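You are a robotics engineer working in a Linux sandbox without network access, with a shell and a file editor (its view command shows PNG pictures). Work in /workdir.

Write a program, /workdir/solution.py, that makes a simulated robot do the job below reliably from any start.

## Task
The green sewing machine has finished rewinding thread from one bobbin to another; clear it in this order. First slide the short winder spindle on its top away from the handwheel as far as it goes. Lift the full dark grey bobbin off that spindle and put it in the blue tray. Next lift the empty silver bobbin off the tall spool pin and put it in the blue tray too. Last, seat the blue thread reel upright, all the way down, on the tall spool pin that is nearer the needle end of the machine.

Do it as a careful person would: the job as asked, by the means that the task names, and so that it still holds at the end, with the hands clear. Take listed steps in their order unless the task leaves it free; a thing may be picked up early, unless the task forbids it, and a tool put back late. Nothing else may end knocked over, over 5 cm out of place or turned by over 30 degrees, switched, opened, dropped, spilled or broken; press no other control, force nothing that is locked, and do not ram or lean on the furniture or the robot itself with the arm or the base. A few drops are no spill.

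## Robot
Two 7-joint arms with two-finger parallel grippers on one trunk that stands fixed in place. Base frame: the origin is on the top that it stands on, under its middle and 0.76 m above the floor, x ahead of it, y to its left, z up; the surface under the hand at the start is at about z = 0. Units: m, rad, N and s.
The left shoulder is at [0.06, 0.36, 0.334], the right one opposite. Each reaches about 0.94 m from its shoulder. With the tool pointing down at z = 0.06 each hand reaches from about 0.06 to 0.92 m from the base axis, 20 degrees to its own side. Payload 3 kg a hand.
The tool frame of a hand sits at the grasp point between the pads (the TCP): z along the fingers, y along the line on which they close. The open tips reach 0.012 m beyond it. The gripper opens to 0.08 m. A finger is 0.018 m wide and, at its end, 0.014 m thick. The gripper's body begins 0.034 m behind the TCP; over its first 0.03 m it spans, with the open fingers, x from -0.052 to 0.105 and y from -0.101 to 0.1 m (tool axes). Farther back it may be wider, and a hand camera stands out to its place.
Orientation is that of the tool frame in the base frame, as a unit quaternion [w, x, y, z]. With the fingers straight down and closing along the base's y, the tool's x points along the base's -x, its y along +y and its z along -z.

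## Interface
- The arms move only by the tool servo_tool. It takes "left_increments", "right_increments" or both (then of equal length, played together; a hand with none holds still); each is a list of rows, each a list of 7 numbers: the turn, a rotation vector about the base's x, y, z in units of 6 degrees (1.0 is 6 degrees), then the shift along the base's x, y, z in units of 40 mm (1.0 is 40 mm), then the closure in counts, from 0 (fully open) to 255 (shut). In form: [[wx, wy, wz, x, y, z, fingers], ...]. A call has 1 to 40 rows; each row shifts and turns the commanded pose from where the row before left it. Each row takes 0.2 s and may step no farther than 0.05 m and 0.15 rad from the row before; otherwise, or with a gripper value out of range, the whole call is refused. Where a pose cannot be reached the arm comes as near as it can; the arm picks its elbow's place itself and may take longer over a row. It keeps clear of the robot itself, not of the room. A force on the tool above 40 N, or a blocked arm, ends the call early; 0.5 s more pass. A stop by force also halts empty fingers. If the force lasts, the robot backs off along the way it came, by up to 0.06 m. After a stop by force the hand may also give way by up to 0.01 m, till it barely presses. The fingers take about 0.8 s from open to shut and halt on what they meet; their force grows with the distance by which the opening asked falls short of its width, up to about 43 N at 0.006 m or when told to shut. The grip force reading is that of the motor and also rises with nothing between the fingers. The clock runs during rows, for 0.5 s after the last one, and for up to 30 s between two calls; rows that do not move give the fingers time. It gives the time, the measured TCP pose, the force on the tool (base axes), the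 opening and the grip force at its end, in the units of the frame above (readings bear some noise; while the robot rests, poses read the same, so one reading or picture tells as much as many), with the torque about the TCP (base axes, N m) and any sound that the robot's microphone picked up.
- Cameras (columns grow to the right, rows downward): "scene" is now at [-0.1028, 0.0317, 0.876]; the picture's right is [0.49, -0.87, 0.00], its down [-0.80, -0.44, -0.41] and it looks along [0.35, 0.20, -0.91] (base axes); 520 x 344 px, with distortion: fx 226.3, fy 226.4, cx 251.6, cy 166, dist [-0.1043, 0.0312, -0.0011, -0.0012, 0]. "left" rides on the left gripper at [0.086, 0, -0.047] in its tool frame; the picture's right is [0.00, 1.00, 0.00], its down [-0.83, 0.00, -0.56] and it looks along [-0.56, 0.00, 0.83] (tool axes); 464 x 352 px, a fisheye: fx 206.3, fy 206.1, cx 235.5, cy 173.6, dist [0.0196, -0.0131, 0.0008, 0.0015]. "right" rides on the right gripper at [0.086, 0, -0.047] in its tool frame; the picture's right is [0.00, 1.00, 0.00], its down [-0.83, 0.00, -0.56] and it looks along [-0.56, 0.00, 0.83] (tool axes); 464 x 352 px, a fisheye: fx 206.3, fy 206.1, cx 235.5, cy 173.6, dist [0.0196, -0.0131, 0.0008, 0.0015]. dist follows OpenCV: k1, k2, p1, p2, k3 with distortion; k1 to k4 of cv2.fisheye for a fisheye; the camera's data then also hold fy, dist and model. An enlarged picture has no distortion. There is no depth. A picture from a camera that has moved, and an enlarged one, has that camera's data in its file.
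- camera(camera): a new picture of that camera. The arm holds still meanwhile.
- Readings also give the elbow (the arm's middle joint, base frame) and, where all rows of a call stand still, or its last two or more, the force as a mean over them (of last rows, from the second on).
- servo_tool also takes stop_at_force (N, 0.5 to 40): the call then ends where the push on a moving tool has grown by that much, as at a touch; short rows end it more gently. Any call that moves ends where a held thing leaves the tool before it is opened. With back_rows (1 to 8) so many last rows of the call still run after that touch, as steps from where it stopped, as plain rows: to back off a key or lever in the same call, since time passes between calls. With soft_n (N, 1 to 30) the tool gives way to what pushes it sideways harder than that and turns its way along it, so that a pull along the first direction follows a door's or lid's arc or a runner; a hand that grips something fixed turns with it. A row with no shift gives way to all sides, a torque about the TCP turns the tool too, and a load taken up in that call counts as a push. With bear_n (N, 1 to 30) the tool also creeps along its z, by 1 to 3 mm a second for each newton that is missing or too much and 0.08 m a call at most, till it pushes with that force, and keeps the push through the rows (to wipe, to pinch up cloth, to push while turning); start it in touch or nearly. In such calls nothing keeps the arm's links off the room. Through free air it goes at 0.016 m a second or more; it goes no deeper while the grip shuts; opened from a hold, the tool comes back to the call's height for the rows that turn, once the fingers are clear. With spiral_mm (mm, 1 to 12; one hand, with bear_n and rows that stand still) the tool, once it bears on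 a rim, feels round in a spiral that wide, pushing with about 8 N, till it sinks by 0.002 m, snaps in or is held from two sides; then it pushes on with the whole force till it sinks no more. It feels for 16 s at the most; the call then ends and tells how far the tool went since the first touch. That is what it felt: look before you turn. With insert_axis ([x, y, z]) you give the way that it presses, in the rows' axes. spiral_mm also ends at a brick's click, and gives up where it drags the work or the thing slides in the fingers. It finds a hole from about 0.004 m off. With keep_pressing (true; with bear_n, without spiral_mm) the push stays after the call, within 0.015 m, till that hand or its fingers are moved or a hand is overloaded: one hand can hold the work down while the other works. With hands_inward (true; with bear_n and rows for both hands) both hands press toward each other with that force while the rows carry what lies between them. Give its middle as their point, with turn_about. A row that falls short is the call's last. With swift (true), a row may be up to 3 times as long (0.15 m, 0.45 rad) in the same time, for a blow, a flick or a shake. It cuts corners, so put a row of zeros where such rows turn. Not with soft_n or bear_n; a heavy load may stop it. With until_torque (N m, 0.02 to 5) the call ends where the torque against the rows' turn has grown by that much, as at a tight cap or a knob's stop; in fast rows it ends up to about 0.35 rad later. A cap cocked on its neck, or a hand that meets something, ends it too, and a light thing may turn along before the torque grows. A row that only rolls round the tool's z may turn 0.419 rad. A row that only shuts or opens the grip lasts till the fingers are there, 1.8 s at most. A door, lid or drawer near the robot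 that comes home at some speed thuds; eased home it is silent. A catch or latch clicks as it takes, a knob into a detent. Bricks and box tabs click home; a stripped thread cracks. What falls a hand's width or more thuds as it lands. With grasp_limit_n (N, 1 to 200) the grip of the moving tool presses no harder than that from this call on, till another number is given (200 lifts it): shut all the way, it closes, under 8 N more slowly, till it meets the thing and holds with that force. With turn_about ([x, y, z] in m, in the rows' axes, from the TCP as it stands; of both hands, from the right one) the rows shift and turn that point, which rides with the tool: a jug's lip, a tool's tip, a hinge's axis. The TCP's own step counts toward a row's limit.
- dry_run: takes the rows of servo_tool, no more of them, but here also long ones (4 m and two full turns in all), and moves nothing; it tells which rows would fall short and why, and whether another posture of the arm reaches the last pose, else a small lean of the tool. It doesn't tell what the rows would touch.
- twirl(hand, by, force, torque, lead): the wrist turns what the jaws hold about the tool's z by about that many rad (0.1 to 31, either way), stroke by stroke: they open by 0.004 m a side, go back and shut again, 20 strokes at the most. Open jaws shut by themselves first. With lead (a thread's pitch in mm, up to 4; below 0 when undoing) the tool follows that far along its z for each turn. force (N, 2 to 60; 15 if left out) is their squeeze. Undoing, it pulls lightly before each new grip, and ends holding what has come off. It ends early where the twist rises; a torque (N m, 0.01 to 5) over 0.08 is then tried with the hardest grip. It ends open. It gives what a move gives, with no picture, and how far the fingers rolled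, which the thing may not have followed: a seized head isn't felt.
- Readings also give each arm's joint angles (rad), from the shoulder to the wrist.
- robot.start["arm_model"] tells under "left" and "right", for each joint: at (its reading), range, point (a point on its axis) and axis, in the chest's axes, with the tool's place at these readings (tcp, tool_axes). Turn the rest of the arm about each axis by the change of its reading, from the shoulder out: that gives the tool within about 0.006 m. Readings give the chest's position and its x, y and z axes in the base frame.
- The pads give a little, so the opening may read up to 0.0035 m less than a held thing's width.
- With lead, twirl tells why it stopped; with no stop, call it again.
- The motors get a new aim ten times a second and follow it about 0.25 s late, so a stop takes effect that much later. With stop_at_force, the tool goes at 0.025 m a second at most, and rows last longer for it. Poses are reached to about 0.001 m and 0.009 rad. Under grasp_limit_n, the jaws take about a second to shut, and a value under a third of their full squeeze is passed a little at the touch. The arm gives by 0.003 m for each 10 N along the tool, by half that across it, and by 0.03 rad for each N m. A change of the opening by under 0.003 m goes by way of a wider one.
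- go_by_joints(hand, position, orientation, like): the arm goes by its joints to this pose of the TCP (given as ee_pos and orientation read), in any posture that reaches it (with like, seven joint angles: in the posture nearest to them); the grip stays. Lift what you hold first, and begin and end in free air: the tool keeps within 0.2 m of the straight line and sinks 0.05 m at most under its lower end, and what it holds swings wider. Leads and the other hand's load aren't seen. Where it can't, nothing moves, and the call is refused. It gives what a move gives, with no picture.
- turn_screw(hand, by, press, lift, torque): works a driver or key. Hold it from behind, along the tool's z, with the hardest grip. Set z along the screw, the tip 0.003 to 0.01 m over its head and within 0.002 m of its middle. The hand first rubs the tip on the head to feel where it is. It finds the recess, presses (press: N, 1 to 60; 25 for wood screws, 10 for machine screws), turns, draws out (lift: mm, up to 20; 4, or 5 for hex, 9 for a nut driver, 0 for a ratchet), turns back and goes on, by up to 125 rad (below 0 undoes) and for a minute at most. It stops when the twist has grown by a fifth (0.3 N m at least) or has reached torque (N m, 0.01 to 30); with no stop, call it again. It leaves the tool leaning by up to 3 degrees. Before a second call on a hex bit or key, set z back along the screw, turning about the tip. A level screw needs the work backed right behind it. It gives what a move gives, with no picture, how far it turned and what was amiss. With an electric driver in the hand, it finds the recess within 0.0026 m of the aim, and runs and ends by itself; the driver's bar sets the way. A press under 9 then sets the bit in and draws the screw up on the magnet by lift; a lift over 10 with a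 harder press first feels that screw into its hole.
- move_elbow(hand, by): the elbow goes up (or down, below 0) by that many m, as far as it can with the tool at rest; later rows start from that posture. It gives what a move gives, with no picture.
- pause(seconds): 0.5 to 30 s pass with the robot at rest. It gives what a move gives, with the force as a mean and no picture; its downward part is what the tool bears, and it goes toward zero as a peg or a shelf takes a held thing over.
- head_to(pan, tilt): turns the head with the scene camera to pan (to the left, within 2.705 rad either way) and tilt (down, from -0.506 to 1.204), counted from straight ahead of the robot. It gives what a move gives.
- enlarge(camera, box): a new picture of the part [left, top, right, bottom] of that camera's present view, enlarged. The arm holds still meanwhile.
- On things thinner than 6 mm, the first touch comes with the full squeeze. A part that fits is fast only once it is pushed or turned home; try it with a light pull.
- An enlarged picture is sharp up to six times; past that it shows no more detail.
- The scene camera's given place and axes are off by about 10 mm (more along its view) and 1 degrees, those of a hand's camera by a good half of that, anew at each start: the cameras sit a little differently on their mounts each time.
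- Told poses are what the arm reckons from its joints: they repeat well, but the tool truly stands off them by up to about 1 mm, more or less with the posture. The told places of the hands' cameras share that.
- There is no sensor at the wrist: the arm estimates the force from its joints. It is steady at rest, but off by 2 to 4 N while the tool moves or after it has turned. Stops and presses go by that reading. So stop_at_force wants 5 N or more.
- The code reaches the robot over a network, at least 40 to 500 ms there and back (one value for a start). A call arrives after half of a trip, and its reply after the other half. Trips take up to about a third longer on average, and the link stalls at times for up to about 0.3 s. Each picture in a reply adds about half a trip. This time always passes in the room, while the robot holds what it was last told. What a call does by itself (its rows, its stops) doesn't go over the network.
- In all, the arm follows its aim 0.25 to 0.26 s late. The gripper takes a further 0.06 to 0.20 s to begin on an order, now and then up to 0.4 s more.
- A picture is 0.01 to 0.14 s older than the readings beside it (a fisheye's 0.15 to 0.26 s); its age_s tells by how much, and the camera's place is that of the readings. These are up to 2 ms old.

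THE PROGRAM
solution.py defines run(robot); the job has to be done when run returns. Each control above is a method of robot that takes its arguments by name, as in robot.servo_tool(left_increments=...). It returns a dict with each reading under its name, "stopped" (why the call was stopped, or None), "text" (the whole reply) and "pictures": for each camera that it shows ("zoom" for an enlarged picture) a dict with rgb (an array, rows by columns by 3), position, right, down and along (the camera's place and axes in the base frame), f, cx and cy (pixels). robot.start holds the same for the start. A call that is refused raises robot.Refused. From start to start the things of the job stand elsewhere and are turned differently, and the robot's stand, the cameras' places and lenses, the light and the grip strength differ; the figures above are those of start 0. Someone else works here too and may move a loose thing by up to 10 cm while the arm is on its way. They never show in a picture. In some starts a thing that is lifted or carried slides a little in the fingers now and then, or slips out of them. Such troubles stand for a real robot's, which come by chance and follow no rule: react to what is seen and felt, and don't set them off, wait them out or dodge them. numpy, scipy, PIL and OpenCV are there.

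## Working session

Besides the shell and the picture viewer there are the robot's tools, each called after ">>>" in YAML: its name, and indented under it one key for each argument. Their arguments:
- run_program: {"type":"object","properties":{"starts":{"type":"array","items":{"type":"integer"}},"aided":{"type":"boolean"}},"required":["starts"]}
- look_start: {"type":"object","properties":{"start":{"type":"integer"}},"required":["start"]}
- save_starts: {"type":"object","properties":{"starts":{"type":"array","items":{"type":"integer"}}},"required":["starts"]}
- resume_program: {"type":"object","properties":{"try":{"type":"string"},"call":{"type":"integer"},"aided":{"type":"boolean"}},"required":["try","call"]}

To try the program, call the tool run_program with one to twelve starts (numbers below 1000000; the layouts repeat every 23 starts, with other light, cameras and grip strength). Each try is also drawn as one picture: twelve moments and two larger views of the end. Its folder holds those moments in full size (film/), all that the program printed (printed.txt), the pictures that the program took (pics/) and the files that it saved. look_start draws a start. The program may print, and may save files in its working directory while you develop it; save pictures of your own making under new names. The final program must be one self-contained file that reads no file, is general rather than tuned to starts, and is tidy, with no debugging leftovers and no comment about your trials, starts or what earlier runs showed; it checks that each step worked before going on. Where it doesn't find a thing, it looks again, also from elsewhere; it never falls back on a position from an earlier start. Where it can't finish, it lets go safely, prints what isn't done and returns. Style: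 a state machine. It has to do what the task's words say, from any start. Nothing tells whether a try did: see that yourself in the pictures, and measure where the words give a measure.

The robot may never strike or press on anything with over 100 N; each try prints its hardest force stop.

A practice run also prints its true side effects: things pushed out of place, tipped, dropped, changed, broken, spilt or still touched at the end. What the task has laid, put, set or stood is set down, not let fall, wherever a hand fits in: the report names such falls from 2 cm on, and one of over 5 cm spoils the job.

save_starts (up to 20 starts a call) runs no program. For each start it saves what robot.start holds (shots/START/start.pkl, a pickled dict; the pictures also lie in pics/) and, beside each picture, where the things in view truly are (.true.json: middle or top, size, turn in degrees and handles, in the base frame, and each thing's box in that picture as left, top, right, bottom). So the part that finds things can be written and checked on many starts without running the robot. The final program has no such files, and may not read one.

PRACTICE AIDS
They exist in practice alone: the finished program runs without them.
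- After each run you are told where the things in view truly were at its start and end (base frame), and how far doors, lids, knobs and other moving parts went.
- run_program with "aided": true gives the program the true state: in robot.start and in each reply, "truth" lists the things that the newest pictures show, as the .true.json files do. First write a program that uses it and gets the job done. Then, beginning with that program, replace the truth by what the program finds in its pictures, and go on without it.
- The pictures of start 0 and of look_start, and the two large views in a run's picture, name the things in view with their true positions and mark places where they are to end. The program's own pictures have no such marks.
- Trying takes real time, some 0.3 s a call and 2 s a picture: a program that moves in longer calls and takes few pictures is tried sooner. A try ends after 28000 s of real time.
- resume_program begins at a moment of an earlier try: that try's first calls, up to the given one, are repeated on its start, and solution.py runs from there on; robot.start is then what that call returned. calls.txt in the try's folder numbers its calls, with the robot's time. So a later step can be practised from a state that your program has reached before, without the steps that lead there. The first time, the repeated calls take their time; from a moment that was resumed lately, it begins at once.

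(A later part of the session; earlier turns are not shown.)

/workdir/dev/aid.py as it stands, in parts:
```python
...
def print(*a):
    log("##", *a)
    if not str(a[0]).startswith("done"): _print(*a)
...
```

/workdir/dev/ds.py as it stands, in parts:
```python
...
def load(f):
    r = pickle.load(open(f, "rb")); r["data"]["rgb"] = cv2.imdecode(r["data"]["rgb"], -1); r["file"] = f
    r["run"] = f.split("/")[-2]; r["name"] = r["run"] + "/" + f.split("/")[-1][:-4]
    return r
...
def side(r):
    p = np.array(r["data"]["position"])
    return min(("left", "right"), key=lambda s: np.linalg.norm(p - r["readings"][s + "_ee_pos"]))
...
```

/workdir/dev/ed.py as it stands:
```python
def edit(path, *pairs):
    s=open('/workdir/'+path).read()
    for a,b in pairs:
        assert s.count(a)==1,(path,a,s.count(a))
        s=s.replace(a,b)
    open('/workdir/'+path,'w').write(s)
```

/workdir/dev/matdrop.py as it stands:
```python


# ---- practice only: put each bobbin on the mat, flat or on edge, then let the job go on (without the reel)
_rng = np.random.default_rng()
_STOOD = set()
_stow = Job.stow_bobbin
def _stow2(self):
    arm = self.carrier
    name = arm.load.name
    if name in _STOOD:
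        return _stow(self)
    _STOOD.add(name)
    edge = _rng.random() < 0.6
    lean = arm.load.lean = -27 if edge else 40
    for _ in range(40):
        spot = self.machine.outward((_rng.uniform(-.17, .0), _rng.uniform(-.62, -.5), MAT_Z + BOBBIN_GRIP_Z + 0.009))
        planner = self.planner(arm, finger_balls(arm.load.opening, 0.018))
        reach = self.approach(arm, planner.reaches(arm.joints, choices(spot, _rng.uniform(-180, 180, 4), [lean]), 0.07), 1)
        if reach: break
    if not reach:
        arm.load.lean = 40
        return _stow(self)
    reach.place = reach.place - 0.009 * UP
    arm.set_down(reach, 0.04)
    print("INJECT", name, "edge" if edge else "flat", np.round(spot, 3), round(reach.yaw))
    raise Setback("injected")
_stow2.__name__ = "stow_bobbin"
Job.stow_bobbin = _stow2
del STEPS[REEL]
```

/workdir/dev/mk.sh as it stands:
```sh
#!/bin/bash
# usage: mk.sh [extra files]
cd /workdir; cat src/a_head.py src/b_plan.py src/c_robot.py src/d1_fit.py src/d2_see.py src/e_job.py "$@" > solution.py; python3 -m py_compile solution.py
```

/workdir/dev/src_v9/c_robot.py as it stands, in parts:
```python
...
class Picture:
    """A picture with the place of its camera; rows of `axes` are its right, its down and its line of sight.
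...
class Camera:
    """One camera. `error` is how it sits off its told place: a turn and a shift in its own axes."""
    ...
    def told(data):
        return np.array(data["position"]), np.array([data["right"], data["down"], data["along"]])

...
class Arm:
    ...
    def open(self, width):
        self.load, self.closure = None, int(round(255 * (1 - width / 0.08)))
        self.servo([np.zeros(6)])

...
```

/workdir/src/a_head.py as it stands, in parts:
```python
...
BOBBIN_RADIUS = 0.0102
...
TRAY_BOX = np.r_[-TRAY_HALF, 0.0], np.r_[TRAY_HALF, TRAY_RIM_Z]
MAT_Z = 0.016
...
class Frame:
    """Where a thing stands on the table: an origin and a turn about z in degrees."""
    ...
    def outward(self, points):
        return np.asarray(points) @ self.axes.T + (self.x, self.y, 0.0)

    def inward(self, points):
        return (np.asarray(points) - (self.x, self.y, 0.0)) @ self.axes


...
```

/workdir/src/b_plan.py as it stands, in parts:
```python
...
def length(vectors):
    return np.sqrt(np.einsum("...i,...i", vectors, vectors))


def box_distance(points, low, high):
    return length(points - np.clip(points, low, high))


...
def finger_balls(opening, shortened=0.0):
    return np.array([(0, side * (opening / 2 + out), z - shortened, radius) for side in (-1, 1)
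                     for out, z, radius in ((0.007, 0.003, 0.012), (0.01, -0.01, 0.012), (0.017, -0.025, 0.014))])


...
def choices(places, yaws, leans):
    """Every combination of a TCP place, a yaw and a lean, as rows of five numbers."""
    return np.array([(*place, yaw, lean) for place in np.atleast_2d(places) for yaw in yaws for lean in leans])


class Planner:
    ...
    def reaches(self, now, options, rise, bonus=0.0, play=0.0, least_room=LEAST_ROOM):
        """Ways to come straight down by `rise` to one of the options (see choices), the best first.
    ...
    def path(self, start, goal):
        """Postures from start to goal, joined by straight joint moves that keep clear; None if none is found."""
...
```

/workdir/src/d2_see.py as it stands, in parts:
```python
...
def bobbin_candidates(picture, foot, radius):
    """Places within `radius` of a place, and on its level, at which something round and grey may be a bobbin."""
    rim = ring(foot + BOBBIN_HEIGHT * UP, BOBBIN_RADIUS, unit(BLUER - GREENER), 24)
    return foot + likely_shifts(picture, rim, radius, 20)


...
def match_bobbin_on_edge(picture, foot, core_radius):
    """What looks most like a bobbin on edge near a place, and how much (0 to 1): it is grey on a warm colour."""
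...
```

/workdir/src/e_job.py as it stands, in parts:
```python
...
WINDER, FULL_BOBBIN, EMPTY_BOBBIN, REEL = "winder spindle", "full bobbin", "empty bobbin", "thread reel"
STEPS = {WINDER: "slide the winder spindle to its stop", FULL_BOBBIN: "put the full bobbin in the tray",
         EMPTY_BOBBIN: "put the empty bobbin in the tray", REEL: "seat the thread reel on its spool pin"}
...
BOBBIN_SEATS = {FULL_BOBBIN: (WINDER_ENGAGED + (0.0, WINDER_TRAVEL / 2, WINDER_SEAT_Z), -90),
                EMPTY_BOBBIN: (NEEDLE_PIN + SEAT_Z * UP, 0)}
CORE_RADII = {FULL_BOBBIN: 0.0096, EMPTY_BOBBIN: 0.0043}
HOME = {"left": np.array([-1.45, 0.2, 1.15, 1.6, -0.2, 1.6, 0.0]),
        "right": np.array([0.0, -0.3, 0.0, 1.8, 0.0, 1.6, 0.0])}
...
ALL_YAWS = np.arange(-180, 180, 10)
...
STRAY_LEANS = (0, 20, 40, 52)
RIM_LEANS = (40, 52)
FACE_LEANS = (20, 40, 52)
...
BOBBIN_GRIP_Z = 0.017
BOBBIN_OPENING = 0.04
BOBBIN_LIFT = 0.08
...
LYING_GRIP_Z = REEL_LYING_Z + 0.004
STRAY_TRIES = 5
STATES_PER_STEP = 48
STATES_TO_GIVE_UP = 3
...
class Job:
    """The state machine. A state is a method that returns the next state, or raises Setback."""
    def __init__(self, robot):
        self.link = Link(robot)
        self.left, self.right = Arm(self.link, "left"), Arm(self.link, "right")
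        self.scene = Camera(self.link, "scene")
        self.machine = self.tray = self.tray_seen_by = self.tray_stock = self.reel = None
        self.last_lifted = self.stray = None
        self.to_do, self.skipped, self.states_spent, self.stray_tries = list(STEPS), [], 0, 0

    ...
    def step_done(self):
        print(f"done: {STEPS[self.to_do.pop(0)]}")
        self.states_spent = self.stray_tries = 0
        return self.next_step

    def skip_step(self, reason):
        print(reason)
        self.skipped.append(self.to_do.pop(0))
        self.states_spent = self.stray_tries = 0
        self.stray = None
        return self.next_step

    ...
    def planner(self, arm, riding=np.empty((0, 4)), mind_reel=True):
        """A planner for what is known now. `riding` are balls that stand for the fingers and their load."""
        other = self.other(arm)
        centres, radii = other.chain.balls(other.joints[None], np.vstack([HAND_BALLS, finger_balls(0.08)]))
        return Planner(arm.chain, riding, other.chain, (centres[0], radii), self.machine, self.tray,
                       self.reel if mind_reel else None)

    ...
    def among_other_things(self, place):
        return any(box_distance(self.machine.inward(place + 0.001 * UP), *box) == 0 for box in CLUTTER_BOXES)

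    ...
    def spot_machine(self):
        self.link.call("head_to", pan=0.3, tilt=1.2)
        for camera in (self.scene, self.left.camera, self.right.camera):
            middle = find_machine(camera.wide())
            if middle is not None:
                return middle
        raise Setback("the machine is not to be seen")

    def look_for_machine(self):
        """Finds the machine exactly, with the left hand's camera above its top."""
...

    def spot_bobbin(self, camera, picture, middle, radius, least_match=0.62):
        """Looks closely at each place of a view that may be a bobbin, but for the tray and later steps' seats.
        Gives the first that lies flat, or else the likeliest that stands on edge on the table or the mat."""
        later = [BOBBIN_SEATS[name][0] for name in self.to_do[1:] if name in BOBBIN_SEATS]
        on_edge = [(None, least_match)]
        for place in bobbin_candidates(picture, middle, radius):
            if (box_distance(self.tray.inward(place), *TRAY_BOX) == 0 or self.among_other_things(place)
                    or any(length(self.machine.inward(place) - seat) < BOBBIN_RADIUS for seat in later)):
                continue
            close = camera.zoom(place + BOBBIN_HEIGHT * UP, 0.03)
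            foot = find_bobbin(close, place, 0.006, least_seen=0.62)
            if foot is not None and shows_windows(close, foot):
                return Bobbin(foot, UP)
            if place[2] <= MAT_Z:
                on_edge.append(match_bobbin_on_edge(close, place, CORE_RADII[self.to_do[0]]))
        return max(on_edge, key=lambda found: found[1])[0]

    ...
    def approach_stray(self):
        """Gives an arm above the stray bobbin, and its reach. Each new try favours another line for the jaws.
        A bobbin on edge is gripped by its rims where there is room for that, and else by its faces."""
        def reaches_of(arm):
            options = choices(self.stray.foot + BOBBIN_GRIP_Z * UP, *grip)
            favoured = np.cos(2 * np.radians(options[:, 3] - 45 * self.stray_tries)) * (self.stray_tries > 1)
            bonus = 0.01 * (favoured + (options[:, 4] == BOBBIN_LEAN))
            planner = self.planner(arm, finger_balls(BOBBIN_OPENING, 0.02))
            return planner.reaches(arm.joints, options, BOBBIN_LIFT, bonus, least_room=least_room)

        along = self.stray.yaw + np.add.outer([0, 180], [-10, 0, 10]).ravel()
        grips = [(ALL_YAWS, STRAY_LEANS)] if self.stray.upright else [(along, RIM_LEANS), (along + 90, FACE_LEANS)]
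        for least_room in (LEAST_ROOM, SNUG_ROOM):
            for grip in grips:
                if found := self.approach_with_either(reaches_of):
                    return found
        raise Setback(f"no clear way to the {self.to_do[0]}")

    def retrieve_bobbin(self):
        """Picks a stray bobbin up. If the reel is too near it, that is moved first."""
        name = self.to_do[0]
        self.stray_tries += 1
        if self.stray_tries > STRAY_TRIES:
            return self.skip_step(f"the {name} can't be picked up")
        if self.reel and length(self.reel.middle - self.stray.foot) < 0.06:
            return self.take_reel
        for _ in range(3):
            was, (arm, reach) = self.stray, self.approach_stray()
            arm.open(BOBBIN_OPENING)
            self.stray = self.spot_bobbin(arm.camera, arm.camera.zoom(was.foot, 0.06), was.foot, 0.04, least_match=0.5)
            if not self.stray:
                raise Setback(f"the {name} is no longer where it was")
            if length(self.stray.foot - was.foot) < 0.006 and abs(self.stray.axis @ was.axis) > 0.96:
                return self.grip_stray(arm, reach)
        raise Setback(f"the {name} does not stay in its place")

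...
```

```bash
cd /workdir; cp dev/src_v9/* /tmp/ 2>/dev/null; for r in 3003 3007; do grep -n "retrieve_bobbin\|approach.*None\|NO PATH\|CANT\|match 0.[6-9]\|find_bobbin -> \[" runs/069_start$r/log.txt | cut -c1-130 | sed -n '4,13p'; done; cat dev/t_tip.py | head -24; grep -n "def finger_balls" -A9 src/b_plan.py; sed -n '/def reaches/,/^    def [a-z_]*(.*$/p' src/b_plan.py | head -50
```

```text
34:    p15 find_bobbin -> [0.3621 0.19   0.281 ] [0.44] 0.8s
35:    p16 find_bobbin -> [0.3618 0.1916 0.281 ] [0.39] 0.8s
75:    p49 find_bobbin -> [ 0.5014 -0.328   0.    ] [0.7] 0.2s
80:    p51 find_bobbin -> [ 0.5019 -0.3287  0.    ] [0.69] 0.2s
85:    p53 find_bobbin -> [0.386  0.4844 0.    ] [0.67] 0.3s
100:    p61 find_bobbin -> [0.5767 0.228  0.    ] [0.67] 0.2s
105:    p63 find_bobbin -> [0.5616 0.2632 0.    ] [0.64] 0.3s
108:    p64 find_bobbin -> [0.4513 0.296  0.    ] [0.66] 0.3s
181:    p101 find_bobbin -> [0.6582 0.3145 0.    ] [0.76] 0.5s
190:    p105 find_bobbin -> [0.6676 0.2136 0.    ] [0.66] 0.4s
34:    p15 find_bobbin -> [0.3111 0.2417 0.281 ] [0.47] 0.8s
75:    p50 find_bobbin -> [0.3854 0.0395 0.    ] [0.64] 0.3s
80:    p52 find_bobbin -> [0.5158 0.3162 0.    ] [0.67] 0.3s
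83:    p53 find_bobbin -> [ 0.4608 -0.2784  0.    ] [0.67] 0.2s
104:    p64 find_bobbin -> [0.5159 0.3161 0.    ] [0.67] 0.2s
185:    p105 find_bobbin -> [0.6046 0.2882 0.    ] [0.67] 0.4s
192:    p108 find_bobbin -> [0.6113 0.2886 0.    ] [0.69] 0.4s
195:    p109 find_bobbin -> [0.6229 0.2754 0.    ] [0.65] 0.5s
204:    p113 match_bobbin_on_edge -> [0.352 0.548 0.   ] yaw 90 match 0.71 [] 0.1s
233:[255.1] call 208 retrieve_bobbin w0.0149/0.08
"""offline: is there room to set a bobbin down in the tray at lean -15 / -3, and for move_bobbin?"""
import sys, json, glob, pickle, time, numpy as np
sys.path.insert(0,'/workdir'); import solution as S
from solution import *
class R:
    Refused=Exception
    def __init__(s,n): s.start=pickle.load(open(f"/workdir/shots/{n}/start.pkl","rb"))
for n in map(int,sys.argv[1:]):
    job=Job(R(n)); th={}
    for f in glob.glob(f"/workdir/shots/{n}/**/*.true.json",recursive=True):
        d=json.load(open(f)); d=d if isinstance(d,list) else d["things"]
        for t in d:
            if not(t["name"]=="thread reel" and t["centre"][0]>.45): th[t["name"]]=t
    e=th["empty bobbin"]["centre"]; job.machine=Frame(e[0],e[1],0); t=th["blue bobbin tray"]["top"]; job.tray=Frame(t[0],t[1],-5)
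    job.reel=Reel(np.array(th["thread reel"]["centre"]),UP) if "thread reel" in th else None
    for a in (job.left,job.right): job.link.readings[a.side+"_joint angles"]=HOME[a.side]
    stock=np.array([(x,y) for x in np.arange(-.02,0,.001) for y in np.arange(-.035,-.015,.001)])
    out=[]
    for arm in (job.left,job.right):
        for lean in (-15,-3):
            o,b=tray_spots(job.tray,stock,Load("b",BOBBIN_RADIUS,lean,BOBBIN_GRIP_Z))
            r=job.planner(arm).reaches(arm.joints,o,0.04,b); out.append(f"{arm.side[0]}{lean}: {r[0].room if r else None and 0 or -9:.3f}" if r else f"{arm.side[0]}{lean}: NONE ")
    try:
        grips=job.roomy_grips(BOBBIN_GRIP_Z, finger_balls(BOBBIN_OPENING, 0.02), [BOBBIN_LEAN])
117:def finger_balls(opening, shortened=0.0):
118-    return np.array([(0, side * (opening / 2 + out), z - shortened, radius) for side in (-1, 1)
119-                     for out, z, radius in ((0.007, 0.003, 0.012), (0.01, -0.01, 0.012), (0.017, -0.025, 0.014))])
120-
121-
122-@dataclass
123-class Reach:
124-    """A way to work at a place: the hand's attitude there, the posture above it, and the room on the way down."""
125-    place: np.ndarray
126-    yaw: float
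    def reaches(self, now, options, rise, bonus=0.0, play=0.0, least_room=LEAST_ROOM):
        """Ways to come straight down by `rise` to one of the options (see choices), the best first.
        Random postures are tried, and the best of them varied, in yaw and lean too by about `play`."""
        chain, random = self.chain, self.random
        count = int(np.clip(8 * len(options), 200, 1800))
        tried = np.c_[options, np.broadcast_to(bonus, len(options))][random.integers(len(options), size=count)]
        q = random.uniform((-0.6, -0.7, -1.0, 1.4, -2.4, 0.2, -3.3), (2.0, 0.9, 1.2, 2.8, 2.4, 2.2, 1.8), (count, 7))
        q[::3, :6] = now[:6]
        kept = np.empty((0, 22))
        for search in range(8 if play else 5):
            places, axes = tried[:, :3], attitude(tried[:, 3], tried[:, 4])
            q, good = chain.solve(q, places, axes, 14 if search == 0 else 6, bounded=True)
            good &= (self.gaps(q).min(axis=1) > -0.015) & (q[:, 1] > -1.0) & (np.abs(q[:, 2]) < 1.6)
            if good.any():
                entry, gaps = self.follow(q[good], places[good], axes[good], rise * UP)
                room = gaps.min(axis=1)
                merit = (np.minimum(room, ROOMY) + 0.5 * np.minimum(gaps[:, 1], ROOMY) + tried[good, 5]
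                         + 0.01 * np.minimum(chain.slack(q[good]), 0.5) - 0.003 * length(entry - now))
                kept = np.vstack([kept, np.c_[merit, room, tried[good], q[good], entry]])
                kept = kept[np.argsort(-kept[:, 0])]
                _, firsts = np.unique(np.round(kept[:, 8:15] / 0.3), axis=0, return_index=True)
                kept = kept[np.sort(firsts)[:60]]
            if not len(kept):
                return []
            parents = kept[(len(kept) * random.random(count // 5) ** 2).astype(int)]
            tried, q = parents[:, 2:8], parents[:, 8:15] + random.normal(0, 0.25, (len(parents), 7))
            tried[:, 3:5] += random.normal(0, play, (len(parents), 2))
            tried[:, 4] = np.clip(tried[:, 4], options[:, 4].min(), options[:, 4].max())
        return [Reach(row[2:5], row[5], row[6], rise, row[15:], row[1]) for row in kept if row[1] >= least_room]

    def way_up(self, q):
```

```bash
cd /workdir; for r in 3003 3007; do grep -B4 -A5 -m1 "call .* retrieve_bobbin" runs/069_start$r/log.txt | cut -c1-130; grep "match 0.[6-9]" runs/069_start$r/log.txt | cut -c1-100 | head -8; done
cat > dev/t_mat.py <<'E'
import sys, pickle, numpy as np
sys.path.insert(0,'/workdir'); from solution import *
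class R:
    Refused=Exception
    def __init__(s,n): s.start=pickle.load(open(f"/workdir/shots/{n}/start.pkl","rb"))
job=Job(R(0))
for a in (job.left,job.right): job.link.readings[a.side+"_joint angles"]=HOME[a.side]
for (mx,my),foot,yaw in [((.39,.352),(.369,-.175),-7),((.39,.302),(.342,-.3),-6),((.34,.402),(.246,-.215),None),((.34,.402),(.243,-.172),61)]:
    job.machine=Frame(mx,my,0); job.tray=Frame(mx-.16,my-.332,-5); out=[]
    grips=[(ALL_YAWS,STRAY_LEANS)] if yaw is None else [(yaw+t+np.add.outer([0,180],[-10,0,10]).ravel(),l) for t,l in ((0,RIM_LEANS),(90,FACE_LEANS))]
    for g in grips:
        for arm in (job.left,job.right):
            r=job.planner(arm,finger_balls(BOBBIN_OPENING,.02)).reaches(arm.joints,choices(np.r_[foot,MAT_Z+BOBBIN_GRIP_Z],*g),BOBBIN_LIFT,least_room=-1)
            out.append(f"{arm.side[0]} {r[0].room:.3f}" if r else "none")
    print(foot,out)
E
ls shots | head -3; OPENBLAS_NUM_THREADS=1 python3 dev/t_mat.py
```

```text
    p129 find_bobbin -> None [0.58] 0.4s
    p129 match_bobbin_on_edge -> [0.7858 0.5016 0.    ] yaw 85 match 0.00 [] 0.1s
    p130 find_bobbin -> None [0.24] 0.4s
    p130 match_bobbin_on_edge -> [0.2675 0.1169 0.    ] yaw 100 match 0.00 [] 0.1s
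[298.1] call 212 retrieve_bobbin w0.0149/0.0799
  [322.4] approach left None
  [322.4] approach right None
  [322.4] approach left None
  [322.4] approach right None
  [322.4] approach left None
    p116 match_bobbin_on_edge -> [0.4274 0.4812 0.    ] yaw 175 match 0.68 [] 0.1s
    p302 match_bobbin_on_edge -> [ 0.238  -0.1641  0.016 ] yaw 115 match 0.88 [] 0.1s
    p306 match_bobbin_on_edge -> [ 0.2357 -0.163   0.016 ] yaw 115 match 0.82 [] 0.1s
    p311 match_bobbin_on_edge -> [ 0.2358 -0.163   0.016 ] yaw 115 match 0.81 [] 0.2s
    p313 match_bobbin_on_edge -> [ 0.2369 -0.1605  0.016 ] yaw 130 match 0.68 [] 0.1s
    p126 find_bobbin -> None [0.21] 0.4s
    p126 match_bobbin_on_edge -> [0.3538 0.1891 0.    ] yaw 90 match 0.00 [] 0.1s
    p127 find_bobbin -> None [0.22] 0.4s
    p127 match_bobbin_on_edge -> [0.2661 0.3065 0.    ] yaw 165 match 0.00 [] 0.1s
[255.1] call 208 retrieve_bobbin w0.0149/0.08
  [274.8] approach left None
  [274.8] approach right None
  [274.8] approach left None
  [274.8] approach right None
  [274.8] approach left None
    p113 match_bobbin_on_edge -> [0.352 0.548 0.   ] yaw 90 match 0.71 [] 0.1s
    p244 match_bobbin_on_edge -> [0.3532 0.548  0.    ] yaw 165 match 0.63 [] 0.1s
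0
1
10
(0.369, -0.175) ['l 0.018', 'r 0.018', 'l 0.021', 'r 0.021']
(0.342, -0.3) ['l -0.009', 'r -0.012', 'l 0.018', 'r 0.018']
(0.246, -0.215) ['l 0.017', 'r 0.017']
(0.243, -0.172) ['l 0.018', 'r 0.018', 'l 0.021', 'r 0.008']
```

```bash
cd /workdir; python3 - <<'E'
import sys; sys.path.insert(0,'dev')
from ed import edit
edit('src/e_job.py',
 ("STRAY_TRIES = 5\nSTATES_PER_STEP = 48", "TRIES_PER_PLACE = 3\nSTATES_PER_STEP = 64"),
 ("self.to_do, self.skipped, self.states_spent, self.stray_tries = list(STEPS), [], 0, 0",
  "self.to_do, self.skipped, self.states_spent, self.places_tried = list(STEPS), [], 0, []"),
 ("""        print(f"done: {STEPS[self.to_do.pop(0)]}")
        self.states_spent = self.stray_tries = 0
""", """        print(f"done: {STEPS[self.to_do.pop(0)]}")
        self.states_spent, self.places_tried = 0, []
"""),
 ("""        self.states_spent = self.stray_tries = 0
        self.stray = None
""", """        self.states_spent, self.places_tried = 0, []
"""),
 ("""    def spot_bobbin(self, camera, picture, middle, radius, least_match=0.62):
        \"\"\"Looks closely at each place of a view that may be a bobbin, but for the tray and later steps' seats.
        Gives the first that lies flat, or else the likeliest that stands on edge on the table or the mat.\"\"\"
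        later = [BOBBIN_SEATS[name][0] for name in self.to_do[1:] if name in BOBBIN_SEATS]
        on_edge = [(None, least_match)]
        for place in bobbin_candidates(picture, middle, radius):
            if (box_distance(self.tray.inward(place), *TRAY_BOX) == 0 or self.among_other_things(place)
                    or any(length(self.machine.inward(place) - seat) < BOBBIN_RADIUS for seat in later)):
                continue
""", """    def tries_at(self, place):
        return sum(length(place - tried) < 0.03 for tried in self.places_tried)

    def ruled_out(self, place):
        \"\"\"Whether a place is none to take a stray bobbin from: the tray, among the other things, a later step's seat,
        or one that has been tried too often.\"\"\"
        later = [BOBBIN_SEATS[name][0] for name in self.to_do[1:] if name in BOBBIN_SEATS]
        return (box_distance(self.tray.inward(place), *TRAY_BOX) == 0 or self.among_other_things(place)
                or any(length(self.machine.inward(place) - seat) < BOBBIN_RADIUS for seat in later)
                or self.tries_at(place) > TRIES_PER_PLACE)

    def spot_bobbin(self, camera, picture, middle, radius, least_match=0.62):
        \"\"\"Looks closely at each place of a view that may be a bobbin and is not ruled out. Gives the first bobbin
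        that lies flat, or else the likeliest that stands on edge on the table or the mat.\"\"\"
        on_edge = [(None, least_match)]
        for place in bobbin_candidates(picture, middle, radius):
            if self.ruled_out(place):
                continue
"""),
 ('is not to be seen")\n\n    def approach_stray', 'is not to be seen where it can be picked up")\n\n    def approach_stray'),
 ("""            favoured = np.cos(2 * np.radians(options[:, 3] - 45 * self.stray_tries)) * (self.stray_tries > 1)
""", """            favoured = np.cos(2 * np.radians(options[:, 3] - 90 * tries)) * (tries > 1)
"""),
 ("""        along = self.stray.yaw + np.add.outer([0, 180], [-10, 0, 10]).ravel()
""", """        tries = self.tries_at(self.stray.foot)
        along = self.stray.yaw + np.add.outer([0, 180], [-10, 0, 10]).ravel()
"""),
 ("""        self.stray_tries += 1
        if self.stray_tries > STRAY_TRIES:
            return self.skip_step(f"the {name} can't be picked up")
        if self.reel and length(self.reel.middle - self.stray.foot) < 0.06:
            return self.take_reel
""", """        if self.reel and length(self.reel.middle - self.stray.foot) < 0.06:
            return self.take_reel
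        self.places_tried.append(self.stray.foot)
        if self.tries_at(self.stray.foot) > TRIES_PER_PLACE:
            return self.search_bobbin
"""))
E
grep -n "stray_tries\|STRAY_TRIES\|skip_step" src/*.py dev/aid.py; sed -n '/def search_bobbin/,/def approach_stray/p' src/e_job.py; awk 'length>120{print FILENAME": "FNR}' src/*.py
```

```text
src/e_job.py:147:    def skip_step(self, reason):
src/e_job.py:467:        return self.skip_step(f"the {self.to_do[0]} is not to be seen where it can be picked up")
    def search_bobbin(self):
        """Looks for a bobbin that is no longer on its seat."""
        if self.tray_has_gained(self.left):
            return self.step_done()
        for view in self.bobbin_views():
            self.stray = self.spot_bobbin(*view)
            if self.stray:
                return self.retrieve_bobbin
        return self.skip_step(f"the {self.to_do[0]} is not to be seen where it can be picked up")

    def approach_stray(self):
```

```bash
cd /workdir; python3 - <<'E'
import sys; sys.path.insert(0,'dev')
from ed import edit
edit('src/e_job.py',
 ("""        \"\"\"Looks for a bobbin that is no longer on its seat.\"\"\"
""", """        \"\"\"Looks for a bobbin that is no longer on its seat.\"\"\"
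        self.stray = None
"""))
E
dev/mk.sh dev/aid.py dev/matdrop.py
```

```text
(no output)
```

>>> run_program:
  starts: [3003,3004,3007]
  aided: true

```text
start 3003: the program ran to its end; ended at 786 s after 498 calls; force stops 0; side effects: bobbin bare tipped; picture: runs/070_start3003/film.png
truly, at the start (base frame, m): bobbin middle [0.362, 0.179, 0.287], turned 0.0 degrees; blue bobbin tray top [0.23, 0.02, 0.003], turned 85.0 degrees; empty bobbin middle [0.39, 0.352, 0.285], turned 0.0 degrees; thread reel middle [0.108, 0.072, 0.028], turned 113.0 degrees; green sewing machine left spool pin top [0.39, 0.352, 0.279], turned -90.0 degrees; green sewing machine carry grip middle [0.368, 0.288, 0.28], turned to -0.0 degrees (shut 0.0, open 90.0); green sewing machine tension dial middle [0.315, 0.383, 0.228], turned to 60.0 degrees (shut 0.0, open 180.0); green sewing machine stitch length slider middle [0.314, 0.229, 0.223], slid to 0.022 (shut 0.0, open 0.033); green sewing machine handwheel middle [0.37, 0.137, 0.218], turned to -0.0 degrees (shut 0.0, open 360.0)
truly, at the end (base frame, m): green sewing machine bobbin winder middle [0.362, 0.19, 0.278], slid to 0.0 (shut 0.0, open 0.011); bobbin middle [0.246, 0.002, 0.01], turned 63.0 degrees; blue bobbin tray top [0.23, 0.02, 0.003], turned 85.0 degrees; empty bobbin middle [0.357, -0.184, 0.028], turned -44.0 degrees; thread reel middle [0.108, 0.072, 0.028], turned 113.0 degrees; green sewing machine left spool pin top [0.39, 0.352, 0.279], turned -90.0 degrees; green sewing machine presser foot lever middle [0.433, 0.442, 0.151], turned to 69.8 degrees (shut 0.0, open 70.0); lid middle [0.565, 0.64, 0.069], turned -90.0 degrees; green sewing machine tension dial middle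 [0.316, 0.383, 0.228], turned to 60.0 degrees (shut 0.0, open 180.0); green sewing machine carry grip middle [0.368, 0.288, 0.28], turned to -0.0 degrees (shut 0.0, open 90.0); thread cone middle [0.485, 0.67, 0.048], turned 0.0 degrees; button jar middle [0.565, 0.64, 0.037], turned -90.0 degrees
truly, parts that move: green sewing machine carry grip turns from 0 (shut) to 90 (open) degrees: -0 at the start, -0 to -0 on the way, -0 at the end; green sewing machine tension dial turns from 0 (shut) to 180 (open) degrees: 60 at the start, 60 to 60 on the way, 60 at the end; green sewing machine stitch length slider slides from 0 (shut) to 33 (open) mm: 22 at the start, 22 to 22 on the way, 22 at the end; green sewing machine handwheel turns from 0 (shut) to 360 (open) degrees: -0 at the start, -0 to -0 on the way, 0 at the end; green sewing machine stitch dial turns from 0 (shut) to 250 (open) degrees: 0 at the start, 0 to 0 on the way, 0 at the end; green sewing machine reverse lever slides from 0 (shut) to 12 (open) mm: -0 at the start, -0 to -0 on the way, -0 at the end; green sewing machine bobbin cover slides from 0 (shut) to 27 (open) mm: 0 at the start, 0 to 0 on the way, 0 at the end; green sewing machine bobbin winder slides from 0 (shut) to 11 (open) mm: 11 at the start, -0 to 11 on the way, 0 at the end
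INJECT full bobbin flat [ 0.251 -0.241  0.042] 60
stow_bobbin: injected
INJECT empty bobbin edge [ 0.362 -0.175  0.042] -116
stow_bobbin: injected
the empty bobbin is not to be seen where it can be picked up
not done: put the empty bobbin in the tray

start 3004: the program ran to its end; ended at 960 s after 655 calls; force stops 0; side effects: bobbin grey tipped; bobbin bare tipped; picture: runs/070_start3004/film.png
truly, at the start (base frame, m): bobbin middle [0.362, 0.129, 0.287], turned 0.0 degrees; blue bobbin tray top [0.23, -0.03, 0.003], turned 85.0 degrees; empty bobbin middle [0.39, 0.302, 0.285], turned 0.0 degrees; thread reel middle [0.207, 0.231, 0.028], turned 150.0 degrees; green sewing machine left spool pin top [0.39, 0.302, 0.279], turned -90.0 degrees; green sewing machine carry grip middle [0.368, 0.238, 0.28], turned to -0.0 degrees (shut 0.0, open 90.0); green sewing machine handwheel middle [0.37, 0.087, 0.218], turned to -0.0 degrees (shut 0.0, open 360.0); green sewing machine stitch length slider middle [0.314, 0.179, 0.223], slid to 0.022 (shut 0.0, open 0.033); green sewing machine tension dial middle [0.315, 0.333, 0.228], turned to 60.0 degrees (shut 0.0, open 180.0); green sewing machine stitch dial middle [0.31, 0.174, 0.135], turned to 0.0 degrees (shut 0.0, open 250.0); green sewing machine reverse lever middle [0.309, 0.118, 0.102], slid to -0.0 (shut 0.0, open 0.012); green sewing machine middle [0.367, 0.286, 0.172], turned -90.0 degrees
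truly, at the end (base frame, m): green sewing machine bobbin winder middle [0.362, 0.14, 0.278], slid to 0.0 (shut 0.0, open 0.011); bobbin middle [0.368, -0.304, 0.026], turned 2.0 degrees; blue bobbin tray top [0.23, -0.03, 0.003], turned 85.0 degrees; empty bobbin middle [0.241, -0.272, 0.026], turned -2.0 degrees; thread reel middle [0.207, 0.231, 0.028], turned 150.0 degrees; green sewing machine left spool pin top [0.39, 0.302, 0.279], turned -90.0 degrees; lid middle [0.565, 0.59, 0.069], turned -90.0 degrees; green sewing machine presser foot lever middle [0.433, 0.392, 0.151], turned to 69.8 degrees (shut 0.0, open 70.0); thread cone middle [0.485, 0.62, 0.048], turned 0.0 degrees; button jar middle [0.565, 0.59, 0.037], turned -90.0 degrees; green sewing machine tension dial middle [0.316, 0.333, 0.228], turned to 60.0 degrees (shut 0.0, open 180.0); green sewing machine carry grip middle [0.368, 0.238, 0.28], turned to -0.0 degrees (shut 0.0, open 90.0); thread reel middle [0.545, 0.71, 0.028], turned 0.0 degrees
truly, parts that move: green sewing machine carry grip turns from 0 (shut) to 90 (open) degrees: -0 at the start, -0 to -0 on the way, -0 at the end; green sewing machine handwheel turns from 0 (shut) to 360 (open) degrees: -0 at the start, -0 to -0 on the way, 0 at the end; green sewing machine stitch length slider slides from 0 (shut) to 33 (open) mm: 22 at the start, 22 to 22 on the way, 22 at the end; green sewing machine tension dial turns from 0 (shut) to 180 (open) degrees: 60 at the start, 60 to 60 on the way, 60 at the end; green sewing machine stitch dial turns from 0 (shut) to 250 (open) degrees: 0 at the start, 0 to 0 on the way, 0 at the end; green sewing machine reverse lever slides from 0 (shut) to 12 (open) mm: -0 at the start, -0 to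 -0 on the way, -0 at the end; green sewing machine bobbin cover slides from 0 (shut) to 27 (open) mm: 0 at the start, 0 to 0 on the way, 0 at the end; green sewing machine bobbin winder slides from 0 (shut) to 11 (open) mm: 11 at the start, -0 to 11 on the way, 0 at the end
INJECT full bobbin edge [ 0.378 -0.3    0.042] -90
stow_bobbin: injected
retrieve_bobbin: no clear way to the full bobbin
retrieve_bobbin: no clear way to the full bobbin
retrieve_bobbin: no clear way to the full bobbin
the full bobbin is not to be seen where it can be picked up
INJECT empty bobbin edge [ 0.242 -0.268  0.042] -87
stow_bobbin: injected
the empty bobbin is not to be seen where it can be picked up
not done: put the full bobbin in the tray
not done: put the empty bobbin in the tray

start 3007: the program ran to its end; ended at 1160 s after 884 calls; force stops 0; side effects: none; picture: runs/070_start3007/film.png
truly, at the start (base frame, m): green sewing machine bobbin winder middle [0.312, 0.229, 0.278], slid to 0.011 (shut 0.0, open 0.011); bobbin middle [0.312, 0.229, 0.287], turned 0.0 degrees; blue bobbin tray top [0.18, 0.07, 0.003], turned 85.0 degrees; empty bobbin middle [0.34, 0.402, 0.285], turned 0.0 degrees; thread reel middle [0.061, 0.221, 0.028], turned 172.0 degrees; green sewing machine left spool pin top [0.34, 0.402, 0.279], turned -90.0 degrees; green sewing machine carry grip middle [0.318, 0.338, 0.28], turned to -0.0 degrees (shut 0.0, open 90.0); green sewing machine handwheel middle [0.32, 0.187, 0.218], turned to -0.0 degrees (shut 0.0, open 360.0); green sewing machine tension dial middle [0.265, 0.433, 0.228], turned to 60.0 degrees (shut 0.0, open 180.0); green sewing machine stitch length slider middle [0.264, 0.279, 0.223], slid to 0.022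 (shut 0.0, open 0.033); green sewing machine run button middle [0.268, 0.433, 0.203], slid to -0.0 (shut 0.0, open 0.003); green sewing machine presser foot lever middle [0.383, 0.492, 0.151], turned to 70.0 degrees (shut 0.0, open 70.0)
truly, at the end (base frame, m): bobbin middle [0.189, 0.092, 0.01], turned -107.0 degrees; blue bobbin tray top [0.18, 0.07, 0.003], turned 85.0 degrees; empty bobbin middle [0.192, 0.052, 0.01], turned 15.0 degrees; thread reel middle [0.061, 0.221, 0.028], turned 172.0 degrees; green sewing machine left spool pin top [0.34, 0.402, 0.279], turned -90.0 degrees; green sewing machine carry grip middle [0.318, 0.338, 0.28], turned to -0.0 degrees (shut 0.0, open 90.0); lid middle [0.515, 0.69, 0.069], turned -90.0 degrees; green sewing machine tension dial middle [0.265, 0.433, 0.228], turned to 60.0 degrees (shut 0.0, open 180.0); green sewing machine needle bar middle [0.297, 0.49, 0.131], slid to 0.0004 (shut 0.0, open 0.028); button jar middle [0.515, 0.69, 0.037], turned -90.0 degrees; green sewing machine presser foot middle [0.31, 0.494, 0.111], slid to 0.007 (shut 0.0, open 0.007)
truly, parts that move: green sewing machine bobbin winder slides from 0 (shut) to 11 (open) mm: 11 at the start, -0 to 11 on the way, 0 at the end; green sewing machine carry grip turns from 0 (shut) to 90 (open) degrees: -0 at the start, -0 to -0 on the way, -0 at the end; green sewing machine handwheel turns from 0 (shut) to 360 (open) degrees: -0 at the start, -0 to -0 on the way, -0 at the end; green sewing machine tension dial turns from 0 (shut) to 180 (open) degrees: 60 at the start, 60 to 60 on the way, 60 at the end; green sewing machine stitch length slider slides from 0 (shut) to 33 (open) mm: 22 at the start, 22 to 22 on the way, 22 at the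 end; green sewing machine run button slides from 0 (shut) to 3 (open) mm: -0 at the start, -0 to -0 on the way, -0 at the end; green sewing machine presser foot lever turns from 0 (shut) to 70 (open) degrees: 70 at the start, 69.8 to 70 on the way, 69.8 at the end; green sewing machine stitch dial turns from 0 (shut) to 250 (open) degrees: 0 at the start, 0 to 0 on the way, 0 at the end
INJECT full bobbin edge [ 0.277 -0.123  0.042] -82
stow_bobbin: injected
retrieve_bobbin: no clear way to the full bobbin
retrieve_bobbin: no clear way to the full bobbin
retrieve_bobbin: no clear way to the full bobbin
INJECT empty bobbin flat [ 0.227 -0.163  0.042] 21
stow_bobbin: injected
retrieve_bobbin: no clear way to the empty bobbin
retrieve_bobbin: no clear way to the empty bobbin
retrieve_bobbin: no clear way to the empty bobbin
```

```bash
cd /workdir; dev/mk.sh; for r in 3003 3004; do grep "0.016 *\]" runs/070_start$r/log.txt | cut -c1-100; echo; done; grep -n "pkl" dev/aid.py | head -3; ls runs/070_start3004 | grep bobbin_views; ls runs/070_start3003 | grep bobbin_views
```

```text
    p146 find_bobbin -> [ 0.2522 -0.2418  0.016 ] [0.97] 0.4s
    p148 find_bobbin -> [ 0.2516 -0.2426  0.016 ] [0.99] 0.8s
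    p149 find_bobbin -> [ 0.252  -0.2429  0.016 ] [0.98] 0.8s
    p150 find_bobbin -> [ 0.2518 -0.2424  0.016 ] [0.97] 0.8s
    p297 match_bobbin_on_edge -> [ 0.4126 -0.1109  0.016 ] yaw 175 match 0.50 [] 0.1s
    p298 match_bobbin_on_edge -> [ 0.1644 -0.1091  0.016 ] yaw 95 match 0.45 [] 0.1s
    p299 match_bobbin_on_edge -> [ 0.4138 -0.2672  0.016 ] yaw 95 match 0.43 [] 0.1s
    p300 match_bobbin_on_edge -> [ 0.4132 -0.2815  0.016 ] yaw 170 match 0.43 [] 0.1s
    p301 match_bobbin_on_edge -> [ 0.4132 -0.164   0.016 ] yaw 175 match 0.43 [] 0.1s
    p302 match_bobbin_on_edge -> [ 0.4129 -0.1582  0.016 ] yaw 175 match 0.43 [] 0.1s
    p303 match_bobbin_on_edge -> [ 0.4132 -0.2842  0.016 ] yaw 170 match 0.43 [] 0.1s
    p304 match_bobbin_on_edge -> [ 0.4159 -0.184   0.016 ] yaw 100 match 0.43 [] 0.1s
    p305 match_bobbin_on_edge -> [ 0.4177 -0.2533  0.016 ] yaw 70 match 0.45 [] 0.1s
    p306 match_bobbin_on_edge -> [ 0.4123 -0.143   0.016 ] yaw 175 match 0.00 [] 0.1s
    p307 match_bobbin_on_edge -> [ 0.4486 -0.2973  0.016 ] yaw 60 match 0.00 [] 0.1s
    p308 match_bobbin_on_edge -> [ 0.4496 -0.2814  0.016 ] yaw 65 match 0.00 [] 0.1s
    p309 match_bobbin_on_edge -> [ 0.4499 -0.2811  0.016 ] yaw 65 match 0.00 [] 0.1s
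    p310 match_bobbin_on_edge -> [ 0.4493 -0.2839  0.016 ] yaw 60 match 0.00 [] 0.1s
    p311 match_bobbin_on_edge -> [ 0.4492 -0.2836  0.016 ] yaw 60 match 0.00 [] 0.1s
    p312 match_bobbin_on_edge -> [ 0.2696 -0.1115  0.016 ] yaw 0 match 0.40 [] 0.1s
    p313 match_bobbin_on_edge -> [ 0.4484 -0.2912  0.016 ] yaw 60 match 0.00 [] 0.1s
    p314 match_bobbin_on_edge -> [ 0.3298 -0.1121  0.016 ] yaw 175 match 0.43 [] 0.1s

    p269 match_bobbin_on_edge -> [ 0.4136 -0.1607  0.016 ] yaw 80 match 0.57 [] 0.2s
    p270 match_bobbin_on_edge -> [ 0.1657 -0.158   0.016 ] yaw 95 match 0.53 [] 0.1s
    p271 match_bobbin_on_edge -> [ 0.4106 -0.3131  0.016 ] yaw 175 match 0.50 [] 0.1s
    p272 match_bobbin_on_edge -> [ 0.4103 -0.3313  0.016 ] yaw 175 match 0.47 [] 0.1s
    p273 match_bobbin_on_edge -> [ 0.4103 -0.3267  0.016 ] yaw 175 match 0.48 [] 0.1s
    p274 match_bobbin_on_edge -> [ 0.4103 -0.3207  0.016 ] yaw 175 match 0.49 [] 0.1s
    p275 match_bobbin_on_edge -> [ 0.4118 -0.2301  0.016 ] yaw 175 match 0.48 [] 0.1s
    p276 match_bobbin_on_edge -> [ 0.4124 -0.2195  0.016 ] yaw 175 match 0.47 [] 0.1s
    p277 match_bobbin_on_edge -> [ 0.4115 -0.2377  0.016 ] yaw 0 match 0.51 [] 0.1s
    p278 match_bobbin_on_edge -> [ 0.4124 -0.2043  0.016 ] yaw 175 match 0.44 [] 0.1s
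    p279 match_bobbin_on_edge -> [ 0.4124 -0.1985  0.016 ] yaw 85 match 0.44 [] 0.1s
    p280 match_bobbin_on_edge -> [ 0.267  -0.1622  0.016 ] yaw 0 match 0.44 [] 0.1s
    p281 match_bobbin_on_edge -> [ 0.3275 -0.1637  0.016 ] yaw 175 match 0.46 [] 0.1s
    p282 match_bobbin_on_edge -> [ 0.4534 -0.3131  0.016 ] yaw 145 match 0.00 [] 0.1s
    p283 match_bobbin_on_edge -> [ 0.4458 -0.3812  0.016 ] yaw 0 match 0.00 [] 0.1s
    p284 match_bobbin_on_edge -> [ 0.157 -0.35   0.016] yaw 10 match 0.00 [] 0.1s
    p285 match_bobbin_on_edge -> [ 0.4458 -0.3782  0.016 ] yaw 10 match 0.00 [] 0.2s
    p286 match_bobbin_on_edge -> [ 0.4091 -0.3631  0.016 ] yaw 85 match 0.00 [] 0.1s
    p420 match_bobbin_on_edge -> [ 0.4125 -0.1645  0.016 ] yaw 175 match 0.50 [] 0.1s
    p421 match_bobbin_on_edge -> [ 0.1613 -0.1593  0.016 ] yaw 100 match 0.44 [] 0.1s
    p422 match_bobbin_on_edge -> [ 0.4122 -0.2844  0.016 ] yaw 95 match 0.43 [] 0.2s
    p423 match_bobbin_on_edge -> [ 0.4116 -0.2905  0.016 ] yaw 95 match 0.43 [] 0.1s
    p424 match_bobbin_on_edge -> [ 0.411  -0.2981  0.016 ] yaw 95 match 0.43 [] 0.1s
    p425 match_bobbin_on_edge -> [ 0.411  -0.3026  0.016 ] yaw 100 match 0.43 [] 0.1s
    p426 match_bobbin_on_edge -> [ 0.4122 -0.2782  0.016 ] yaw 95 match 0.43 [] 0.3s
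    p427 match_bobbin_on_edge -> [ 0.4125 -0.2695  0.016 ] yaw 95 match 0.44 [] 0.1s
    p428 match_bobbin_on_edge -> [ 0.4095 -0.3243  0.016 ] yaw 160 match 0.42 [] 0.1s
    p429 match_bobbin_on_edge -> [ 0.4125 -0.2691  0.016 ] yaw 95 match 0.43 [] 0.2s
    p430 match_bobbin_on_edge -> [ 0.4116 -0.2377  0.016 ] yaw 170 match 0.43 [] 0.1s
    p431 match_bobbin_on_edge -> [ 0.4122 -0.2682  0.016 ] yaw 95 match 0.43 [] 0.1s
    p432 match_bobbin_on_edge -> [ 0.4128 -0.2636  0.016 ] yaw 95 match 0.43 [] 0.1s
    p433 match_bobbin_on_edge -> [ 0.4116 -0.2361  0.016 ] yaw 170 match 0.43 [] 0.3s
    p434 match_bobbin_on_edge -> [ 0.4113 -0.2318  0.016 ] yaw 170 match 0.42 [] 0.2s
    p435 match_bobbin_on_edge -> [ 0.2665 -0.1626  0.016 ] yaw 175 match 0.43 [] 0.1s
    p436 match_bobbin_on_edge -> [ 0.4101 -0.3735  0.016 ] yaw 170 match 0.00 [] 0.1s
    p437 match_bobbin_on_edge -> [ 0.2726 -0.1626  0.016 ] yaw 175 match 0.43 [] 0.3s

52:                         error=self.error.copy(), cast=self.cast, hand=p.hand), open(f"p{len(LOG):03d}_{f.f_code.co_name}.pkl", "wb"))
p019_bobbin_views.pkl
p144_bobbin_views.pkl
p268_bobbin_views.pkl
p297_bobbin_views.pkl
p419_bobbin_views.pkl
p020_bobbin_views.pkl
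p145_bobbin_views.pkl
p167_bobbin_views.pkl
p296_bobbin_views.pkl
```

```bash
cd /workdir; sed -n 44,54p dev/aid.py | cut -c1-170; cat > dev/t_mat2.py <<'E'
import sys, pickle, glob, numpy as np
sys.path.insert(0,'/workdir'); from solution import *
def load(f):
    d=pickle.load(open(f,'rb')); return d
cases=[("070_start3003/p296",(.39,.352),(.357,-.184),EMPTY_BOBBIN),("070_start3004/p268",(.39,.302),(.368,-.304),FULL_BOBBIN),("070_start3004/p419",(.39,.302),(.241,-.272),EMPTY_BOBBIN)]
for n,m,true,name in cases:
    d=load(glob.glob(f"/workdir/runs/{n}_*.pkl")[0]); p=Picture(d['data'],d['position'],d['axes'],d['cast'])
    for r in (.09,.1,.11,.12):
        mid=Frame(*m,0).outward((-.102,-.587,MAT_Z)); c=bobbin_candidates(p,mid,r); dist=length(c[:,:2]-true)
        ms=[match_bobbin_on_edge(p,x,CORE_RADII[name])[1] for x in c]
        print(n,r,"true off centre %.3f"%length(mid[:2]-true),"rank",dist.argmin(),"dist %.3f"%dist.min(),"match %.2f"%ms[dist.argmin()],"best other %.2f"%max([0]+[a for a,b in zip(ms,dist) if b>.025]))
E
OPENBLAS_NUM_THREADS=1 python3 dev/t_mat2.py
```

```text
    def picture(self, data):
        p = inner(self, data)
        if cls is Camera and isinstance(self, HandCamera): return p
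        f = sys._getframe(1)
        while f.f_code.co_name in ("wide", "zoom", "close_up", "picture", "<genexpr>"): f = f.f_back
        d = dict(data); d["rgb"] = cv2.imencode(".png", np.asarray(d["rgb"], np.uint8))[1]
        LOG.append(1); p.number = len(LOG)
        pickle.dump(dict(tag=f.f_code.co_name, data=d, readings={k: v for k, v in self.link.readings.items() if k != "pictures"}, truth=dict(TRUTH),
                         error=self.error.copy(), cast=self.cast, hand=p.hand), open(f"p{len(LOG):03d}_{f.f_code.co_name}.pkl", "wb"))
        return p
    cls.picture = pictureTraceback (most recent call last):
  File "/workdir/dev/t_mat2.py", line 7, in <module>
    d=load(glob.glob(f"/workdir/runs/{n}_*.pkl")[0]); p=Picture(d['data'],d['position'],d['axes'],d['cast'])
                                                                          ~^^^^^^^^^^^^
KeyError: 'position'
```

```bash
cd /workdir; python3 - <<'E'
import sys; sys.path.insert(0,'dev')
from ed import edit
edit('dev/t_mat2.py', ("p=Picture(d['data'],d['position'],d['axes'],d['cast'])",
 "D=d['data']; D['rgb']=cv2.imdecode(D['rgb'],1); pos,ax=Camera.told(D); p=Picture(D,pos+d['error'][3:]@ax,ax,d['cast'])"))
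E
OPENBLAS_NUM_THREADS=1 python3 dev/t_mat2.py
```

```text
070_start3003/p296 0.09 true off centre 0.086 rank 0 dist 0.002 match 0.87 best other 0.00
070_start3003/p296 0.1 true off centre 0.086 rank 0 dist 0.001 match 0.87 best other 0.00
070_start3003/p296 0.11 true off centre 0.086 rank 0 dist 0.002 match 0.88 best other 0.00
070_start3003/p296 0.12 true off centre 0.086 rank 0 dist 0.001 match 0.87 best other 0.45
070_start3004/p268 0.09 true off centre 0.082 rank 0 dist 0.006 match 0.90 best other 0.00
070_start3004/p268 0.1 true off centre 0.082 rank 0 dist 0.007 match 0.90 best other 0.00
070_start3004/p268 0.11 true off centre 0.082 rank 0 dist 0.006 match 0.90 best other 0.46
070_start3004/p268 0.12 true off centre 0.082 rank 0 dist 0.007 match 0.90 best other 0.47
070_start3004/p419 0.09 true off centre 0.049 rank 0 dist 0.005 match 0.89 best other 0.79
070_start3004/p419 0.1 true off centre 0.049 rank 0 dist 0.005 match 0.89 best other 0.79
070_start3004/p419 0.11 true off centre 0.049 rank 0 dist 0.005 match 0.89 best other 0.79
070_start3004/p419 0.12 true off centre 0.049 rank 0 dist 0.005 match 0.89 best other 0.79
```

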